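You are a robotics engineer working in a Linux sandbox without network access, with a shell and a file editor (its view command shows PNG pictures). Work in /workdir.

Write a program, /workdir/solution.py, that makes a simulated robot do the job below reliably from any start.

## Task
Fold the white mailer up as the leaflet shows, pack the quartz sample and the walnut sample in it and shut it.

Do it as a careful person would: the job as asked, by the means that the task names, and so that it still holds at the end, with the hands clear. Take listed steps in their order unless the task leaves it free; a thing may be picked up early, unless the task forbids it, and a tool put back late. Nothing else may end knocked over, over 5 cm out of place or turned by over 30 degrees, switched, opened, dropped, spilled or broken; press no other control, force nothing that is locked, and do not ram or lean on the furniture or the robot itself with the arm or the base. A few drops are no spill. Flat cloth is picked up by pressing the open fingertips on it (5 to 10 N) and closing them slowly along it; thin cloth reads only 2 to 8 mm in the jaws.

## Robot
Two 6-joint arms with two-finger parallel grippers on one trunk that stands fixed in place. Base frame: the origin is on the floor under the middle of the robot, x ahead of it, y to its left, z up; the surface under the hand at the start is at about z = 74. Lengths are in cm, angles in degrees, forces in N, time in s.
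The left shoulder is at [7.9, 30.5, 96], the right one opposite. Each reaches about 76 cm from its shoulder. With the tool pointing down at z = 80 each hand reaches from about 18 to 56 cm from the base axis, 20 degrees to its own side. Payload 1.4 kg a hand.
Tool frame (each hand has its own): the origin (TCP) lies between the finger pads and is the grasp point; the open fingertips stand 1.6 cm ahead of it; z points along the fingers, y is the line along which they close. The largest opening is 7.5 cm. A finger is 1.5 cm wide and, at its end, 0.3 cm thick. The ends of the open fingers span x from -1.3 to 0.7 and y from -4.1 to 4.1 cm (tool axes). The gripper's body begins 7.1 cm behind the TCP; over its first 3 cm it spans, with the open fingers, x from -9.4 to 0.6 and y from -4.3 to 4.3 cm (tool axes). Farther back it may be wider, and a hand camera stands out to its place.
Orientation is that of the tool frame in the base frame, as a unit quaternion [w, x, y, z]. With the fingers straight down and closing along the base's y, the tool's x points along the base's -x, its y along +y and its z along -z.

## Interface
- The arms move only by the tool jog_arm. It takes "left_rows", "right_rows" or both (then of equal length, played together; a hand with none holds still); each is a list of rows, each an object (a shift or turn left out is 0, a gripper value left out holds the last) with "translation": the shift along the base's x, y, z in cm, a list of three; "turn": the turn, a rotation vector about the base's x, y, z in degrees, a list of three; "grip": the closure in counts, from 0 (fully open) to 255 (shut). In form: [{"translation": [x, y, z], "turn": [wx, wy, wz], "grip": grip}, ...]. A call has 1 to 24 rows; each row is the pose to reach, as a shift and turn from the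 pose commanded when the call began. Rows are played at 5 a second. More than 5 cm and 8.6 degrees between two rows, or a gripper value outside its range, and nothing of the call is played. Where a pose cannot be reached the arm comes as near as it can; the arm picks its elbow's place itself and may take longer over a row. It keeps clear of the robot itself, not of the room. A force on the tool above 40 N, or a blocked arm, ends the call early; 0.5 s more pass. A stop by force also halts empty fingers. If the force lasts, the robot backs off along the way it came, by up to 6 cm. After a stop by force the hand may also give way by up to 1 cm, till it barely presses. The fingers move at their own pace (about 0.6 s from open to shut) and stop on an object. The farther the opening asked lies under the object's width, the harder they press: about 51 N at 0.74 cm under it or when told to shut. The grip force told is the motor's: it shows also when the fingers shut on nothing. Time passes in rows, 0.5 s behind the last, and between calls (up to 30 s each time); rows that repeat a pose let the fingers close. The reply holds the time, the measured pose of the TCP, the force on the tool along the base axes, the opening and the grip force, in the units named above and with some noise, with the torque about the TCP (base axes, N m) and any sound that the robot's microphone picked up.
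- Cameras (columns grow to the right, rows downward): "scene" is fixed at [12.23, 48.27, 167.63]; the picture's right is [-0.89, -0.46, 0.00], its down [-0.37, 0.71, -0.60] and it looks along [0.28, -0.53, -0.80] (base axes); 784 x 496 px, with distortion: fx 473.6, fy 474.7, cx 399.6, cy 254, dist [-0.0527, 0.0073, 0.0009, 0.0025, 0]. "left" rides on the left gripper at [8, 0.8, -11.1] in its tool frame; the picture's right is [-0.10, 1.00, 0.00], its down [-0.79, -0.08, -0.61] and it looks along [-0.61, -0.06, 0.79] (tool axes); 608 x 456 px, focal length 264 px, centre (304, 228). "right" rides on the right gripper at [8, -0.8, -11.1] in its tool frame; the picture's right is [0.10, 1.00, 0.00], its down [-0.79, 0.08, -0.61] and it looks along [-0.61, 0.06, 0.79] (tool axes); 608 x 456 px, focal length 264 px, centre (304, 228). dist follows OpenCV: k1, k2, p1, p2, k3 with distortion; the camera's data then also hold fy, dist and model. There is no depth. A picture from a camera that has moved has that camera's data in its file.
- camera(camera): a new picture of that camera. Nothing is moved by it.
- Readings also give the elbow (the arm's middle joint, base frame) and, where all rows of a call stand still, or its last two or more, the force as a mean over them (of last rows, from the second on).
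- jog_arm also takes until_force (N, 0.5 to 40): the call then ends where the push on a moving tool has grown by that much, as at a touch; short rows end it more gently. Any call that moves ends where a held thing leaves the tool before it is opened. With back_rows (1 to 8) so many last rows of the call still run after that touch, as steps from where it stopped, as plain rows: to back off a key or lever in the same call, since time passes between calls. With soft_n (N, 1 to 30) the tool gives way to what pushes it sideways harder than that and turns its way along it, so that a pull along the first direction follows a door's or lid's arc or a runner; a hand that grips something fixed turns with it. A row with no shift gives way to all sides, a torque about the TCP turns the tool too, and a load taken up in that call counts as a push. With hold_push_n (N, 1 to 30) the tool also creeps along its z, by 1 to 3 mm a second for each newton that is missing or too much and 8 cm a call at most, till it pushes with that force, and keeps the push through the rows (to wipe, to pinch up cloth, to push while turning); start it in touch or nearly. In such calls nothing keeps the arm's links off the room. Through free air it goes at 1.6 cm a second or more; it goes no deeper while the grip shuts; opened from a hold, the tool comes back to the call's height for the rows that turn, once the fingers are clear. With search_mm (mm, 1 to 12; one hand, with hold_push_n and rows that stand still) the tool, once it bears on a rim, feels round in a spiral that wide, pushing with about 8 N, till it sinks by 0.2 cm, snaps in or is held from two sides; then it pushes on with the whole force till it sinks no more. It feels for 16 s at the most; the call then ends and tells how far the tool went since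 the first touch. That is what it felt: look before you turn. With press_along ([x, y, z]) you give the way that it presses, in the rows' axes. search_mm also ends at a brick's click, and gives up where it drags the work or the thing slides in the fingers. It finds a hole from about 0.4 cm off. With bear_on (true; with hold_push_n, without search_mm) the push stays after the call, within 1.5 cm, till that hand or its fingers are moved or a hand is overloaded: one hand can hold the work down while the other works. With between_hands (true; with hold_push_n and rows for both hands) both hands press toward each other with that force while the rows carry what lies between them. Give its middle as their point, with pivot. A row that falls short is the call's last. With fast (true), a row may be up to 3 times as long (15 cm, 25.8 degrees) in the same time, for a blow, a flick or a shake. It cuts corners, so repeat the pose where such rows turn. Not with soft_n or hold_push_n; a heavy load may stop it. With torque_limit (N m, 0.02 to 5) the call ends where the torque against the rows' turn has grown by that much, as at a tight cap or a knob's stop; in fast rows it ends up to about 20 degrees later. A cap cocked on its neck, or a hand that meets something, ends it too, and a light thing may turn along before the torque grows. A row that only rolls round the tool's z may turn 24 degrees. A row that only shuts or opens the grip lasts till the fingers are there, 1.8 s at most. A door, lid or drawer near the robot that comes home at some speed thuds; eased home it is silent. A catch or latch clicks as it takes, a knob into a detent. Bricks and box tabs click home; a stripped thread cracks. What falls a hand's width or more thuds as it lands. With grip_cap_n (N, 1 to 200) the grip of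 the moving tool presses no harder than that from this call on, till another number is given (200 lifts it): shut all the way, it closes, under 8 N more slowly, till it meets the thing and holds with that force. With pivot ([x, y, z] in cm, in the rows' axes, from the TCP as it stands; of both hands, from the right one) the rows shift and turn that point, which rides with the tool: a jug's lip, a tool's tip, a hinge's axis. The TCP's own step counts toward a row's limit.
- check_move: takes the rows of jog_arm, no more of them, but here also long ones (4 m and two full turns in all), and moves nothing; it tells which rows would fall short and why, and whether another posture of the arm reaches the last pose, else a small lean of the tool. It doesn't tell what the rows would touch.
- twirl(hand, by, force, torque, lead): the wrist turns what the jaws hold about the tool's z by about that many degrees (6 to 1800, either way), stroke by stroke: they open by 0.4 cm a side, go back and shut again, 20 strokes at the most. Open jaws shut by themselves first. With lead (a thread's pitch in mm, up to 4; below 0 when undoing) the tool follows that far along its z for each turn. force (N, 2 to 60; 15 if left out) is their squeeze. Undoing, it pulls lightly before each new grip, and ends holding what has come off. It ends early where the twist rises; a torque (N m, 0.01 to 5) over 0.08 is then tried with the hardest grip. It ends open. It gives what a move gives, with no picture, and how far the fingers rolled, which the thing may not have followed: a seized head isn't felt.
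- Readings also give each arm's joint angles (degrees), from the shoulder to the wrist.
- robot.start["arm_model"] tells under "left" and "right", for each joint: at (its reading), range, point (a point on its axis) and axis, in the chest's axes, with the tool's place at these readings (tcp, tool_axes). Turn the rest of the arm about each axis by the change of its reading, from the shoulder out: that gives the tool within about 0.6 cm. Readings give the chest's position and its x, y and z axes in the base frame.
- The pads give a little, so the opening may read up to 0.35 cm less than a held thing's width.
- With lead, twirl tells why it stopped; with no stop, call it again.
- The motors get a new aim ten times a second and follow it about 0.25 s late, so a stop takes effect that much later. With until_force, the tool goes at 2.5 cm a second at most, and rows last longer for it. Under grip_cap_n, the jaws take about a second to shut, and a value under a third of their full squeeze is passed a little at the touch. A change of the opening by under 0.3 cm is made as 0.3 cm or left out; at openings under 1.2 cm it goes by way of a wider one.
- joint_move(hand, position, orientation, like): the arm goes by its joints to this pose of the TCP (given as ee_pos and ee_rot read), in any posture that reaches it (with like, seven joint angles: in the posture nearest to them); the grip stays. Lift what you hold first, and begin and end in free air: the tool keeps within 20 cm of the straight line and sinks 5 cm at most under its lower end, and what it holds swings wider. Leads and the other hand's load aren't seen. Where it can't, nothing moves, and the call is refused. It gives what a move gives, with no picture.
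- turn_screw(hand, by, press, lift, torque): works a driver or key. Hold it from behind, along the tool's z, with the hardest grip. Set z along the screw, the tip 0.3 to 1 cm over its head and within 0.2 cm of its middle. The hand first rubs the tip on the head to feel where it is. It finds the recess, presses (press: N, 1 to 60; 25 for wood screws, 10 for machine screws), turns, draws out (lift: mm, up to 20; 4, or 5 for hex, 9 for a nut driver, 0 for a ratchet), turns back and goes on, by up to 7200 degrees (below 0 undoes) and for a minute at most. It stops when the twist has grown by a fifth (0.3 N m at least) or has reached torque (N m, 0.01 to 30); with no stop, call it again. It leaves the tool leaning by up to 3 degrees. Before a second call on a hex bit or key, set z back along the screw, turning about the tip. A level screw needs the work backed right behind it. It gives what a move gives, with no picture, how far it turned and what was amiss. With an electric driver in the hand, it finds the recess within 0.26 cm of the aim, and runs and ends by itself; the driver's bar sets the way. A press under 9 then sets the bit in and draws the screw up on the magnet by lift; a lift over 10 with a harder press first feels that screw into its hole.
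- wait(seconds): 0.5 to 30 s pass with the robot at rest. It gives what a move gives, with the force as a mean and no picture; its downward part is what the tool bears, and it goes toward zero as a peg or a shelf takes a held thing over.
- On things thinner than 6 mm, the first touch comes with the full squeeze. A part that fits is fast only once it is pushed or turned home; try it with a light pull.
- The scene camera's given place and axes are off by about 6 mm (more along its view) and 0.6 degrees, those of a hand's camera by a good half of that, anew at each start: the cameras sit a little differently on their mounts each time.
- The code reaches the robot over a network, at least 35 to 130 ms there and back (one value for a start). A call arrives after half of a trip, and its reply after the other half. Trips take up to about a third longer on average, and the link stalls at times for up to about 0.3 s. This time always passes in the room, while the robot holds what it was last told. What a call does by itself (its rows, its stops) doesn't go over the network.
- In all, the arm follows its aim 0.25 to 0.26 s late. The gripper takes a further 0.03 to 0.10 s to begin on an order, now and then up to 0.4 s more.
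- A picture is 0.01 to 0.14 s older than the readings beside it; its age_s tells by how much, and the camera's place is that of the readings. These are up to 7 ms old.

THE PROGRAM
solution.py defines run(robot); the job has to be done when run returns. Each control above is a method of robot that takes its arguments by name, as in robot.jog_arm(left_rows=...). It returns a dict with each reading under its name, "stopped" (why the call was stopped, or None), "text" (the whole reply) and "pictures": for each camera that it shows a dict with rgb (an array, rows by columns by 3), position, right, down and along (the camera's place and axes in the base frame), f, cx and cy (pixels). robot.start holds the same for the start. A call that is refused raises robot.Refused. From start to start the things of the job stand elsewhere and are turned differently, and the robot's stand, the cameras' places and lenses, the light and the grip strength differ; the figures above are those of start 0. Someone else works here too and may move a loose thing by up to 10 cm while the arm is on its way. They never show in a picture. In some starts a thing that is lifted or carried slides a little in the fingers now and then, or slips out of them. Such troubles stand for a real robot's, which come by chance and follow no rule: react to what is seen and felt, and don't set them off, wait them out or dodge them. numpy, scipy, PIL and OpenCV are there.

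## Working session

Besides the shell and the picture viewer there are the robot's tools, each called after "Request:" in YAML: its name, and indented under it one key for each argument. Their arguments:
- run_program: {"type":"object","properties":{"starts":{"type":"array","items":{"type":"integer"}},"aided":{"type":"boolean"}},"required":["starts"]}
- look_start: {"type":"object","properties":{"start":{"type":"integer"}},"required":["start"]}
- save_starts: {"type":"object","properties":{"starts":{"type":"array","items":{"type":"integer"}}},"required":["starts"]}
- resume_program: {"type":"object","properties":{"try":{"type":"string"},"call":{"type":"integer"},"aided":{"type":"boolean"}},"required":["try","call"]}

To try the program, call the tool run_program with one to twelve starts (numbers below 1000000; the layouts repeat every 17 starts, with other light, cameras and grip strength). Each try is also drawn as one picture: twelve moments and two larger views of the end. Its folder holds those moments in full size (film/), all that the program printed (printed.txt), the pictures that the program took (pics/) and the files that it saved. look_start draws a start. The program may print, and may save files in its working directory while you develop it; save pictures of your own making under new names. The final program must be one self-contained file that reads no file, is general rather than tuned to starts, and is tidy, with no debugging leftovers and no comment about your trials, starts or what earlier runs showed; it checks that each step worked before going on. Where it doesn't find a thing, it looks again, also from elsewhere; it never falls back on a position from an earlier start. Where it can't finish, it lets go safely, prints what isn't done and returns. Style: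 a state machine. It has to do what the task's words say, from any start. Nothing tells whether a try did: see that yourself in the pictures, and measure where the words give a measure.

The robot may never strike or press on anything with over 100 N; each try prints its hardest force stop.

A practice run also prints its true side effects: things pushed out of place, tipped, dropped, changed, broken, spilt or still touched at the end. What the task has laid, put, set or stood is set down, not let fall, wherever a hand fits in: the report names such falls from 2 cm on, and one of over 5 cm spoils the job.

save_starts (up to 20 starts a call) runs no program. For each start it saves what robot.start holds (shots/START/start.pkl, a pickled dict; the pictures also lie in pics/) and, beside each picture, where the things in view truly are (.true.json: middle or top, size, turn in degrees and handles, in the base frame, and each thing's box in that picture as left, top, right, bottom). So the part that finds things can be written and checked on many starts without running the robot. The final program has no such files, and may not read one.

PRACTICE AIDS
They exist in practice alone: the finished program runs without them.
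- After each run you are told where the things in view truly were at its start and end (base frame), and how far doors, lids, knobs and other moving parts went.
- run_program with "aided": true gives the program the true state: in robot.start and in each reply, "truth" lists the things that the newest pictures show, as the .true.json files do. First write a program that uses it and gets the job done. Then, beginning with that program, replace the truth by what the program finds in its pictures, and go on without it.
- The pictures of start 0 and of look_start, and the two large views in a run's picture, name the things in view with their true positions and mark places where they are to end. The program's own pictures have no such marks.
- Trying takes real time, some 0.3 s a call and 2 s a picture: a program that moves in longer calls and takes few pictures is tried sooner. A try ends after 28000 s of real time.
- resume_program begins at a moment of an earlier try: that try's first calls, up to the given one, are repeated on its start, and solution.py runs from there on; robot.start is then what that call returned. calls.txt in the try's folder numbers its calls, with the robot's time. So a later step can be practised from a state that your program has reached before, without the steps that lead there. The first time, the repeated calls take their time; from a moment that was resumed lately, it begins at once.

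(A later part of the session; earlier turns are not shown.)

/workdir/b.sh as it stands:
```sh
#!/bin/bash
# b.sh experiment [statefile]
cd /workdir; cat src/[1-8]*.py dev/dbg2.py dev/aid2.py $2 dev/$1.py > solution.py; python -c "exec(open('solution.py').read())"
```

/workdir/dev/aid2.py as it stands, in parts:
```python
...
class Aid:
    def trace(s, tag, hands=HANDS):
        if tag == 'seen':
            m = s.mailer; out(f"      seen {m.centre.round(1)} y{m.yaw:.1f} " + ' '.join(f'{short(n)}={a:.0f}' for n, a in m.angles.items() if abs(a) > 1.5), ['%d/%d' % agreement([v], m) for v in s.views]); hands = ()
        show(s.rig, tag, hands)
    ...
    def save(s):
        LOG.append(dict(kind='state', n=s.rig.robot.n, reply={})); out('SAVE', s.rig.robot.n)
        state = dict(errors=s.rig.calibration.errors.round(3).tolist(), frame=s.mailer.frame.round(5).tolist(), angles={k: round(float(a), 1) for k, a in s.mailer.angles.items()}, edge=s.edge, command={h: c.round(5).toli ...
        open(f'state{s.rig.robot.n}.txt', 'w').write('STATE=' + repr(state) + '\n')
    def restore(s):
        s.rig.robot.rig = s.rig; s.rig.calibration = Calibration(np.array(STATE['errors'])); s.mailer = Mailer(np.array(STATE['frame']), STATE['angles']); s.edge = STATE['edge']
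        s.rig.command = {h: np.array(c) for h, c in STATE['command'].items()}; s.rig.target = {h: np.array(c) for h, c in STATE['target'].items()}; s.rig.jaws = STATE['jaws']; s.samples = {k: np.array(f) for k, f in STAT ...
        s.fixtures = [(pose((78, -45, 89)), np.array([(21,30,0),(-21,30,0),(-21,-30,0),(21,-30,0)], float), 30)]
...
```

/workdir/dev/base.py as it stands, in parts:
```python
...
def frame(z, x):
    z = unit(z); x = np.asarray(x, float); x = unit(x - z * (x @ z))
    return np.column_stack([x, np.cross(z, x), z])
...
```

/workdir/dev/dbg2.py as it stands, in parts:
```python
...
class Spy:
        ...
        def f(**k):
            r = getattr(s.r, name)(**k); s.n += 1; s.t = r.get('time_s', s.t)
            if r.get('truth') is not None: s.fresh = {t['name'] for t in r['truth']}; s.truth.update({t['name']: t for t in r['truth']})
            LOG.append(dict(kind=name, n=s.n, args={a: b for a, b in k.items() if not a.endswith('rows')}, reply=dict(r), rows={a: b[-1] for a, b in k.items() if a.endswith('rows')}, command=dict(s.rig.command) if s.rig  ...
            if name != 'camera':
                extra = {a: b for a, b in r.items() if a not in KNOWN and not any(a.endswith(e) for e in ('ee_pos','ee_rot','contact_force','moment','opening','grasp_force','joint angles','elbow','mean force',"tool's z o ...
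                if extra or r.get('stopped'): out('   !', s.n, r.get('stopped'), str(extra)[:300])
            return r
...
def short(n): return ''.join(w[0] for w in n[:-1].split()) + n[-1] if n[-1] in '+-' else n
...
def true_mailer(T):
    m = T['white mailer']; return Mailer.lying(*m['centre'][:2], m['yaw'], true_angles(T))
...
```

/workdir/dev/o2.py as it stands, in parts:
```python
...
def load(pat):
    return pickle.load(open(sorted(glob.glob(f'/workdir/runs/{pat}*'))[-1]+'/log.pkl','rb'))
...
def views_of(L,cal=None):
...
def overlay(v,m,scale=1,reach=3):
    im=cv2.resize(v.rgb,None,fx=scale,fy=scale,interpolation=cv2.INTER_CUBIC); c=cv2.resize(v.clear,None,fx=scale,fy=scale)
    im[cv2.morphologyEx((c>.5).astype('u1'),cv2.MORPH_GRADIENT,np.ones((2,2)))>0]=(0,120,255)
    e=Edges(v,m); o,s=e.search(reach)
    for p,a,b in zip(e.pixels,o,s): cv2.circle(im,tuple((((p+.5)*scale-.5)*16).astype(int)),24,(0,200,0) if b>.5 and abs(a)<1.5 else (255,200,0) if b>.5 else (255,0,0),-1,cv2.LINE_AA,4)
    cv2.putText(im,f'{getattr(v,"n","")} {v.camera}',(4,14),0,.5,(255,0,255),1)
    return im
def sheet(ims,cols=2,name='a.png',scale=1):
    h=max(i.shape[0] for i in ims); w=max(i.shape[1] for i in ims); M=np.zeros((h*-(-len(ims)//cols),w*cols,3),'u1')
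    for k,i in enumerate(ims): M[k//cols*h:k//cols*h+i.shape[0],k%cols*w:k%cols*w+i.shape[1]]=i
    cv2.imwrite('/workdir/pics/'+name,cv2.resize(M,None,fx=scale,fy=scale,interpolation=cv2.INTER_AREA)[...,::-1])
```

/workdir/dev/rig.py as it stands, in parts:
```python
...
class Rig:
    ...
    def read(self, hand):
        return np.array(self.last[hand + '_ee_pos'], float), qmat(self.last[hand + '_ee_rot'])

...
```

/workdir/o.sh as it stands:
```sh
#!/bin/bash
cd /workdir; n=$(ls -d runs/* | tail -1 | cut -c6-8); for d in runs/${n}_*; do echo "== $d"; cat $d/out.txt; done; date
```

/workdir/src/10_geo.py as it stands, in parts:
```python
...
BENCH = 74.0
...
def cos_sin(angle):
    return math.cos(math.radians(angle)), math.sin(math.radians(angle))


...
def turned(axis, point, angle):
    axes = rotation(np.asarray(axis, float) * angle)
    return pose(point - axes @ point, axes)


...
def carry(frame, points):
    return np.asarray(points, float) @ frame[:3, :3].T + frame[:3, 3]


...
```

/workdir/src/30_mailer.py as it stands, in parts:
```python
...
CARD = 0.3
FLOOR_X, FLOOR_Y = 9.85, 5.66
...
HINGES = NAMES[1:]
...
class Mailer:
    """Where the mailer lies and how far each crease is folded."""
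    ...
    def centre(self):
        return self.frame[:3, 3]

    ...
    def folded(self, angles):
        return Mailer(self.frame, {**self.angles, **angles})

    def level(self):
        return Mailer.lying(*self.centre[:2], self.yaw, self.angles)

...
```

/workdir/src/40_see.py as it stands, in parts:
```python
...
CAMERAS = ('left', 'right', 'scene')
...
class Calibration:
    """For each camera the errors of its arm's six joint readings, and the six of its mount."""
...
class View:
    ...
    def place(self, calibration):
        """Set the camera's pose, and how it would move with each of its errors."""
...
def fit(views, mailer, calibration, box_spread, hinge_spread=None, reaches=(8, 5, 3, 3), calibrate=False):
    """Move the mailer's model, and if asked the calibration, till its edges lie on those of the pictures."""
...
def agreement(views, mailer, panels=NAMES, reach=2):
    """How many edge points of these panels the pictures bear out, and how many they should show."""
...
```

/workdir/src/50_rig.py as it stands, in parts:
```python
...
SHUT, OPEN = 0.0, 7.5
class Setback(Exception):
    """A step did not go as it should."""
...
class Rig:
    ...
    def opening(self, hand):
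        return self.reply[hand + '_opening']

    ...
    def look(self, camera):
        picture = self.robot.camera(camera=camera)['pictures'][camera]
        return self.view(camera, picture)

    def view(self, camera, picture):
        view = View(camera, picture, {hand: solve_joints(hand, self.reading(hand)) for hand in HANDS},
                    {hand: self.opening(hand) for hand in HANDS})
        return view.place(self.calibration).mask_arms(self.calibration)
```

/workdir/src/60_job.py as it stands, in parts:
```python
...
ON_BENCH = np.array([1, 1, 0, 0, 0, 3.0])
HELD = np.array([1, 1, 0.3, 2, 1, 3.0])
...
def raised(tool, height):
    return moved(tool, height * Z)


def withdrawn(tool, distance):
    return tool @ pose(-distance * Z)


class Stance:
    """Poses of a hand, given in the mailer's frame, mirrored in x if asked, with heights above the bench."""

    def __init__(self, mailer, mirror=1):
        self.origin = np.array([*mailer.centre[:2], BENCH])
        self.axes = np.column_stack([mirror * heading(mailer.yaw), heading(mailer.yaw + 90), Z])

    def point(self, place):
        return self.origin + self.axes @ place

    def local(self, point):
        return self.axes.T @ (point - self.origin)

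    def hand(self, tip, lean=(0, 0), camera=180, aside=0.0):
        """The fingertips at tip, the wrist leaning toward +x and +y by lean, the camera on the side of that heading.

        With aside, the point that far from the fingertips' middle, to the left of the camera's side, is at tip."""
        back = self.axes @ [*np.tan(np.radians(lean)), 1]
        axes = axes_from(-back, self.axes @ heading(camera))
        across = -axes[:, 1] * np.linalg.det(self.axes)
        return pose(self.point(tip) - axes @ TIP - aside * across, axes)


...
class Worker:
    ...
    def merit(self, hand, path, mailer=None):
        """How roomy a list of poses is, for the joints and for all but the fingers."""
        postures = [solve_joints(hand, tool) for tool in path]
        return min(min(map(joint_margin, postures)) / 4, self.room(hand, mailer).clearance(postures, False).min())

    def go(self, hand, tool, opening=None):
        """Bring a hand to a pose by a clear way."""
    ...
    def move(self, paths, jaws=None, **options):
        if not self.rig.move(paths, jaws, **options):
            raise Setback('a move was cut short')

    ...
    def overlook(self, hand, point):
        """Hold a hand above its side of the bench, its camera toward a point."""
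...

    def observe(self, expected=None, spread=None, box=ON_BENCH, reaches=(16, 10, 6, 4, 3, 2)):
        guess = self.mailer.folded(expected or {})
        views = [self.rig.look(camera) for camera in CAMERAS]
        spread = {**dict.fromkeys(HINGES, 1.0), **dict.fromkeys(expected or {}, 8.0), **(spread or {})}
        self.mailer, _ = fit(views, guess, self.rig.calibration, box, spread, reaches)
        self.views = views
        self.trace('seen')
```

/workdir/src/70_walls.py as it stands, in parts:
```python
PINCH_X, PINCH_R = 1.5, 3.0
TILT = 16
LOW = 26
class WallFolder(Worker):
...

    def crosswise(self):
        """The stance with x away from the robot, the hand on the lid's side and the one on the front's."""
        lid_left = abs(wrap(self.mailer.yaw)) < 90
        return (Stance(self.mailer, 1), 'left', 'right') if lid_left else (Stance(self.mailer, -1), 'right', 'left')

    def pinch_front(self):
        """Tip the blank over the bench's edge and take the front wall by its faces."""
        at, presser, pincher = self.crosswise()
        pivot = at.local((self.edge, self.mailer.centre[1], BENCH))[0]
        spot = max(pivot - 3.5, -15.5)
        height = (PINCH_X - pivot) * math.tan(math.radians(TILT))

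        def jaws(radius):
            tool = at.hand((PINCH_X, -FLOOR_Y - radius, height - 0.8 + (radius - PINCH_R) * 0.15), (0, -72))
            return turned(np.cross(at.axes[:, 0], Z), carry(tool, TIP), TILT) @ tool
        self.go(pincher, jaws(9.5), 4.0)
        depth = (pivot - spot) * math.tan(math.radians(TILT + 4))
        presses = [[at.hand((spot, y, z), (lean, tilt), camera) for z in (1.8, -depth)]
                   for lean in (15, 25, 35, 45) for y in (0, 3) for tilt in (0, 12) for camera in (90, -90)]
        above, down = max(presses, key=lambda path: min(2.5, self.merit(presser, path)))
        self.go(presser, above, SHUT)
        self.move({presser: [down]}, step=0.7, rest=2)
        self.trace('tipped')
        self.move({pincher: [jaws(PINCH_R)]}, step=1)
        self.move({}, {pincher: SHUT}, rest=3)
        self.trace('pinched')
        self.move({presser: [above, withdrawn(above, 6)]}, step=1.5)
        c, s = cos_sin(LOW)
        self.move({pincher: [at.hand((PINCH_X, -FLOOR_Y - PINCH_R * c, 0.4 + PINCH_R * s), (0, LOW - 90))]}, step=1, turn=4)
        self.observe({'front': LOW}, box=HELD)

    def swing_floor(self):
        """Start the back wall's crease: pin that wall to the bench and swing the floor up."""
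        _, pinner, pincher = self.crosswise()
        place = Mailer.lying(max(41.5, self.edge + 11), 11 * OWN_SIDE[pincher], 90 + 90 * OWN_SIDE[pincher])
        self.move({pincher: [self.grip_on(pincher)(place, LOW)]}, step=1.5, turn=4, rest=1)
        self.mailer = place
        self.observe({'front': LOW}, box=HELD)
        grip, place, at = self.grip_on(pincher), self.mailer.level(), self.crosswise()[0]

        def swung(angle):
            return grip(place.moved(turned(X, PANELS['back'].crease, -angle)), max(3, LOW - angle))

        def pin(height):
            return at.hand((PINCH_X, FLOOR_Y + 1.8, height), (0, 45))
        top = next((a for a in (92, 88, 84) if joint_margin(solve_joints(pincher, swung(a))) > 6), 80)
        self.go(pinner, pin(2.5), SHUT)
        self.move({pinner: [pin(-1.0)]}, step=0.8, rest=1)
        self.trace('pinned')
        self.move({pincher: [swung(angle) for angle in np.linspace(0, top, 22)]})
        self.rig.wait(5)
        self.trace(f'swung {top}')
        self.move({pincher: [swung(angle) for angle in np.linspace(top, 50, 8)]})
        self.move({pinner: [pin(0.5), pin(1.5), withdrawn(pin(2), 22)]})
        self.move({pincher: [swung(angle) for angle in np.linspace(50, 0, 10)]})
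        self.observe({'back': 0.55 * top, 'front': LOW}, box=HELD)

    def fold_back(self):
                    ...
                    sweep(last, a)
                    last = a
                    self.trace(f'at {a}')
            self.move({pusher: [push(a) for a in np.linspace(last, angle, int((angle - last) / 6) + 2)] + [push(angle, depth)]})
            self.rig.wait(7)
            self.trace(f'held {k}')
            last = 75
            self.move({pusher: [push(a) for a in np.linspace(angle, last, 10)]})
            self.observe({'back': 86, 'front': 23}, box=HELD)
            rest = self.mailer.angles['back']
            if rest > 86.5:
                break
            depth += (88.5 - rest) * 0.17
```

```bash
cd /workdir && python - <<'E'
p='/workdir/src/60_job.py'; s=open(p).read()
old=s[s.index("    def observe(self"):]
new='''    def observe(self, guesses, spread=(), box=ON_BENCH, cameras=CAMERAS):
        """Fit each guess to new pictures, with the creases named in spread free, and keep the best."""
        views = [self.rig.look(camera) for camera in cameras]
        spread = {**dict.fromkeys(HINGES, 1.0), **dict.fromkeys(spread, 8.0)}
        fits = []
        for guess in guesses:
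            mailer, _ = fit(views, guess, self.rig.calibration, box, spread, (16, 10, 6, 4, 3, 2))
            found, expected = agreement(views, mailer)
            fits.append((found - 0.3 * expected, found / (expected + 1), mailer, [view.slack for view in views]))
        _, share, self.mailer, slacks = max(fits, key=lambda f: f[0])
        for view, view.slack in zip(views, slacks):
            view.place(self.rig.calibration)
        self.views = views
        self.trace('seen')
        if share < 0.45:
            raise Setback('the mailer does not look as it should')


'''
s=s.replace(old,new)
old=s[s.index("        self.origin = np.array([*mailer.centre"):s.index("    def point(self")]
s=s.replace(old,'''        self.origin = carry(mailer.frame, -Z * CARD / 2)
        self.axes = mailer.frame[:3, :3] * (mirror, 1, 1)

''')
s=s.replace("with heights above the bench","with heights above its underside")
open(p,'w').write(s)

p='/workdir/src/70_walls.py'; s=open(p).read()
old=s[s.index("    def crosswise"):s.index("    def swing_floor")]
new='''    def crosswise(self):
        """The stance with x away from the robot, the hand on the lid's side and the one on the front's."""
        return Stance(self.mailer.level(), -1), 'right', 'left'

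    def pinch_front(self):
        """Tip the blank over the bench's edge and take the front wall by its faces."""
        at, presser, pincher = self.crosswise()
        flat = self.mailer
        pivot = at.local((self.edge, flat.centre[1], BENCH))[0]
        spot = max(pivot - 3.5, -15.5)

        def tipped(tilt):
            return Mailer(turned(-Y, np.array([self.edge, 0, BENCH]), tilt) @ flat.frame, {'outer+': -7})

        def jaws(mailer, radius):
            return Stance(mailer, -1).hand((PINCH_X, -FLOOR_Y - radius, -0.6 + (radius - PINCH_R) * 0.15), (0, -72))
        self.go(pincher, jaws(tipped(TILT), 10), 4.0)
        depth = (pivot - spot) * math.tan(math.radians(TILT))
        presses = [[at.hand((spot, y, z), (lean, tilt), camera) for z in (1.8, -depth)]
                   for lean in (15, 25, 35, 45) for y in (0, 3) for tilt in (0, 12) for camera in (90, -90)]
        above, down = max(presses, key=lambda path: min(2.5, self.merit(presser, path)))
        self.go(presser, above, SHUT)
        for _ in range(4):
            self.move({presser: [down]}, step=0.7, rest=2)
            self.observe([tipped(tilt) for tilt in range(4, 31, 4)], box=HELD)
            tilt = math.degrees(math.acos(self.mailer.frame[2, 2]))
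            if 12 < tilt < 25:
                break
            down = raised(down, (tilt - TILT) * 0.05)
        else:
            raise Setback('the blank does not tip')
        self.move({pincher: [jaws(self.mailer, 9), jaws(self.mailer, PINCH_R)]}, step=1)
        self.move({}, {pincher: SHUT}, rest=3)
        self.trace('pinched')
        self.move({presser: [above, withdrawn(above, 6)]}, step=1.5)
        c, s = cos_sin(LOW)
        self.move({pincher: [at.hand((PINCH_X, -FLOOR_Y - PINCH_R * c, 0.4 + PINCH_R * s), (0, LOW - 90))]}, step=1, turn=4)
        self.mailer = flat.folded({'front': LOW})
        if self.rig.opening(pincher) < 0.1:
            raise Setback('the jaws have missed the front wall')
        self.overlook(presser, flat.centre)
        self.observe([self.mailer], ['front'], HELD)

'''
s=s.replace(old,new)
s=s.replace('''        self.mailer = place
        self.observe({'front': LOW}, box=HELD)''','''        self.observe([place.folded({'front': LOW})], ['front'], HELD)''')
s=s.replace("self.observe({'back': 0.55 * top, 'front': LOW}, box=HELD)","self.observe([place.folded({'back': a}) for a in (40, 48, 56)], ['front', 'back'], HELD)")
s=s.replace("self.observe({'back': 86, 'front': 23}, box=HELD)","self.observe([self.mailer.folded({'back': a, 'front': 23}) for a in (70, 78, 86, 94)], ['front', 'back'], HELD)")
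open(p,'w').write(s)
E
cat > dev/c5.py <<'E'
class Exp(WallFolder, Dragger, Packer): pass
def main(robot):
    J = type('J', (Aid, Exp), {})(robot); J.restore()
    J.pinch_front(); J.swing_floor(); J.save(); J.fold_back(); J.save()
E
./b.sh c5 runs/028_start16/state124.txt
```

```text
(no output)
```

Request:
resume_program:
  try: "028_start16"
  call: 124
  aided: true

```text
start 16: the program ran to its end; ended at 343 s after 45 calls; force stops 0; side effects: sample mailer front is still touched; picture: runs/029_start16/film.png
truly, at the start (base frame, cm): white mailer middle [49.9, -3.8, 74.1], turned 6.0 degrees; quartz sample middle [33.2, 24.8, 74.9], turned -59.0 degrees; white mailer inside top [49.9, -3.4, 74.3], turned 6.0 degrees; walnut sample middle [42.0, -31.1, 74.9], turned 116.0 degrees; white mailer tuck flap middle [47.1, 21.8, 74.1], turned to -0.0 degrees (shut 90.0, open 0.0); white mailer left lid wing middle [37.0, 12.4, 74.1], turned to 0.0 degrees (shut 90.0, open 0.0); white mailer lid middle [48.0, 13.6, 74.1], turned to -0.0 degrees (shut 90.0, open 0.0)
truly, at the end (base frame, cm): white mailer middle [41.5, 10.3, 74.2], turned -180.0 degrees; quartz sample middle [32.6, 50.1, 74.9], turned 0.0 degrees; white mailer inside top [41.5, 9.9, 74.3], turned -180.0 degrees; white mailer front wall middle [41.5, 18.8, 75.4], turned to 23.0 degrees (shut 90.0, open 0.0); white mailer back wall middle [41.5, 4.4, 77.3], turned to 86.5 degrees (shut 90.0, open 0.0); white mailer lid middle [41.5, 3.9, 85.9], turned to -0.2 degrees (shut 90.0, open 0.0); white mailer left front ear middle [53.5, 18.7, 75.3], turned to 0.1 degrees (shut 90.0, open 0.0); white mailer left back ear middle [53.4, 4.0, 77.1], turned to -10.9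 degrees (shut 90.0, open 0.0); white mailer left lid wing middle [52.5, 3.9, 86.0], turned to 0.3 degrees (shut 90.0, open 0.0); white mailer right front ear middle [29.5, 18.7, 75.3], turned to 0.1 degrees (shut 90.0, open 0.0); white mailer right back ear middle [29.5, 4.0, 77.1], turned to -10.9 degrees (shut 90.0, open 0.0); white mailer right lid wing middle [30.5, 3.9, 86.0], turned to 1.3 degrees (shut 90.0, open 0.0); white mailer tuck flap middle [41.5, 3.4, 94.2], turned to 0.1 degrees (shut 90.0, open 0.0); white mailer left outer wall middle [54.5, 10.3, 74.2], turned to 0.0 degrees (shut 90.0, open 0.0); white mailer right outer wall middle [28.5, 10.3, 74.2], turned to 0.0 degrees (shut 90.0, open 0.0); white mailer left wall top middle [58.0, 10.3, 74.2], turned to 0.1 degrees (shut 90.0, open 0.0)
truly, parts that move: white mailer tuck flap turns from 90 (shut) to 0 (open) degrees: -0 at the start, -0 to 0.1 on the way, 0.1 at the end; white mailer left lid wing turns from 90 (shut) to 0 (open) degrees: 0 at the start, 0 to 0.3 on the way, 0.3 at the end; white mailer lid turns from 90 (shut) to 0 (open) degrees: -0 at the start, -0.3 to 0.6 on the way, -0.2 at the end; white mailer left front ear turns from 90 (shut) to 0 (open) degrees: -0 at the start, -0 to 0.1 on the way, 0.1 at the end; white mailer left inner wall turns from 90 (shut) to 0 (open) degrees: 0 at the start, 0 to 0 on the way, 0 at the end; white mailer left wall top turns from 90 (shut) to 0 (open) degrees: 0 at the start, 0 to 0.1 on the way, 0.1 at the end; white mailer front wall turns from 90 (shut) to 0 (open) degrees: 0 at the start, 0 to 58.3 on the way, 23 at the end; white mailer left outer wall turns from 90 (shut) to 0 (open) degrees: -0 at the start, -1.1 to 0.7 on the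 way, 0 at the end
```

```bash
cd /workdir && ./o.sh
```

```text
== runs/029_start16
      seen [34.9 14 78.1] y-178.4 o+=-7 ['10/43', '27/33', '172/201']
[6 t=265] seen: [35.2, 13.7, 78.4] y-178.0 t18 o+=-8
[8 t=270] pinched: [35.5, 13.6, 77.3] y-179.0 t13 front=14 o+=-7 | l s[0.3 0.3 -0.9] F[1 1 1] o0.23 | r s[0.6 0 -0.4] F[-2 -3 4] o0.0
      seen [35.9 13 74.8] y-179.6 front=19 back=3 lid=2 ['19/30', '166/168', '166/205']
[14 t=276] seen: [36.2, 13.0, 74.7] y-180.0 t6 back=6 front=18
      seen [41.4 10.6 74.6] y180.0 front=21 back=2 ['27/31', '153/153', '171/192']
[18 t=278] seen: [41.6, 10.6, 74.6] y-180.0 t4 back=4 front=20
[20 t=284] pinned: [41.7, 10.6, 74.5] y-180.0 t4 back=4 front=20 | l s[0.1 0.3 -0.6] F[-2 0 3] o0.23 | r s[0.1 -0.5 -1.1] F[-1 -2 5] o0.0
[22 t=295] swung 88: [41.6, 5.6, 79.8] y-179.0 t84 back=84 front=8 | l s[-0.1 -0.6 -0.1] F[-0 4 1] o0.23 | r s[0.1 -0.5 -1.1] F[-2 -2 6] o0.0
      seen [41 10 74.3] y179.9 front=20 back=42 lid=2 ['34/66', '55/64', '166/227']
[28 t=302] seen: [41.5, 10.2, 74.5] y180.0 t4 back=40 front=20
SAVE 28
[30 t=311] behind: [41.5, 10.1, 74.5] y180.0 t4 back=40 front=20 | l s[0.1 0.4 -0.6] F[-1 -0 2] o0.23 | r s[0 -0.2 0] F[-2 -0 2] o0.0
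[31 t=313] at 75: [41.4, 10.0, 74.1] y180.0 t0 back=72 front=58 | l s[0.1 0.1 -0.1] F[-0 2 1] o0.23 | r s[0 0.2 0.3] F[2 -2 -4] o0.0
[32 t=315] at 100: [41.5, 10.4, 74.2] y-180.0 t0 back=94 front=50 | l s[0 -0.2 -0.1] F[-2 4 4] o0.23 | r s[0 0.2 0.2] F[-2 -4 1] o0.0
[33 t=317] at 125: [41.5, 10.4, 74.2] y-180.0 t0 back=122 front=23 | l s[0.1 -0.1 -0.2] F[-1 2 3] o0.23 | r s[0 0.1 0] F[0 -3 -0] o0.0
[35 t=326] held 0: [41.5, 10.4, 74.1] y-180.0 t0 back=140 front=23 be+=-8 be-=-8 | l s[0.1 -0.1 -0.2] F[-2 4 4] o0.23 | r s[0.1 0.2 -0.4] F[0 -6 6] o0.0
      seen [41 10.1 74.8] y179.7 front=21 back=81 lid=2 ['26/51', '2/34', '167/206']
[39 t=329] seen: [41.5, 10.3, 74.2] y-180.0 t0 back=80 front=23
[41 t=340] held 1: [41.6, 10.5, 74.1] y-180.0 t0 back=148 front=23 be+=-27 be-=-27 | l s[0.1 -0.2 -0.2] F[-2 4 4] o0.23 | r s[0.1 0.1 -0.9] F[-1 -8 9] o0.0
      seen [40.7 10.3 74.9] y179.7 front=20 back=88 lid=2 ['23/47', '1/37', '152/209']
[45 t=343] seen: [41.5, 10.3, 74.2] y-180.0 t0 back=86 front=23 be+=-11 be-=-11
SAVE 45
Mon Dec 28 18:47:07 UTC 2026
```

```bash
cd /workdir
cat >> dev/o2.py <<'E'
def state_of(pat,n=None):
    d=sorted(glob.glob(f'/workdir/runs/{pat}*'))[-1]; f=f'{d}/state{n}.txt' if n else sorted(glob.glob(d+'/state*.txt'))[0]
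    return eval(open(f).read()[6:])
def cal_of(pat): return Calibration(np.array(state_of(pat)['errors']))
def brief(m): return f"{m.centre.round(1)} y{m.yaw:.1f} t{math.degrees(math.acos(min(1,m.frame[2,2]))):.1f} "+' '.join(f'{short(n)}={a:.0f}' for n,a in m.angles.items() if abs(a)>1.2)
E
cat > /tmp/v1.py <<'E'
exec(open('/workdir/dev/o2.py').read())
L=load('029'); cal=cal_of('029'); V=views_of(L,cal)[-3:]; m=true_mailer(V[-1].truth); print(cal.errors[2])
m2,_=fit(V,m,cal,np.array([1,1,0,0,0,3.]),dict.fromkeys(HINGES,3.),(8,5,3,2)); print(brief(m),'\n',brief(m2),[agreement([v],m2) for v in V])
sheet([overlay(V[0],m2),overlay(V[1],m2),overlay(V[2],m2,2)[200:800,400:1008][:456]],3,scale=0.9)
E
python /tmp/v1.py
```

```text
[0 0 0 0 0 0 0.24 0.442 0.566 -0.118 -0.121 0.248]
[41.5 10.3 74.2] y-180.0 t0.0 front=23 back=86 be+=-11 w+=1 be-=-11 
 [41.1 9.9 74.2] y179.9 t0.0 front=22 back=86 be+=-11 w+=1 be-=-12 [(np.float32(24.046549), 47), (np.float32(2.742202), 39), (np.float32(178.68234), 219)]
```

View /workdir/pics/a.png

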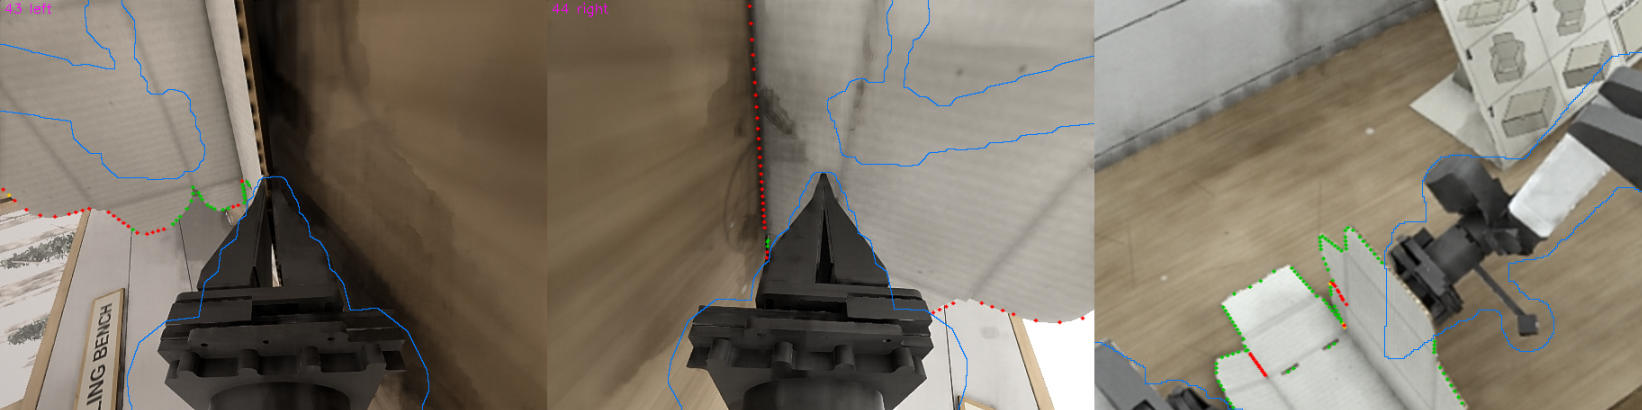

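```bash
cd /workdir; ls; wc -l src/* dev/*
```

```text
b.sh
dev
o.sh
pics
runs
shots
solution.py
src
start0
   95 src/10_geo.py
   71 src/20_arm.py
  136 src/30_mailer.py
  228 src/40_see.py
   37 src/42_find.py
   76 src/45_room.py
  108 src/50_rig.py
  171 src/60_job.py
   29 src/62_samples.py
   60 src/65_drag.py
  110 src/70_walls.py
   16 dev/aid.py
   31 dev/aid2.py
   17 dev/base.py
   29 dev/c1.py
   32 dev/c2.py
   17 dev/c3.py
    7 dev/c4.py
    4 dev/c5.py
   23 dev/cam.py
   39 dev/dbg.py
   35 dev/dbg2.py
   45 dev/e1.py
   14 dev/e2.py
   16 dev/e3.py
   21 dev/e4.py
   12 dev/e5.py
   37 dev/kin.py
   25 dev/lab.py
   26 dev/lab2.py
   10 dev/mont.py
   32 dev/o2.py
   12 dev/off.py
   70 dev/rig.py
   40 dev/shape.py
  147 dev/sim.py
 1878 total
```

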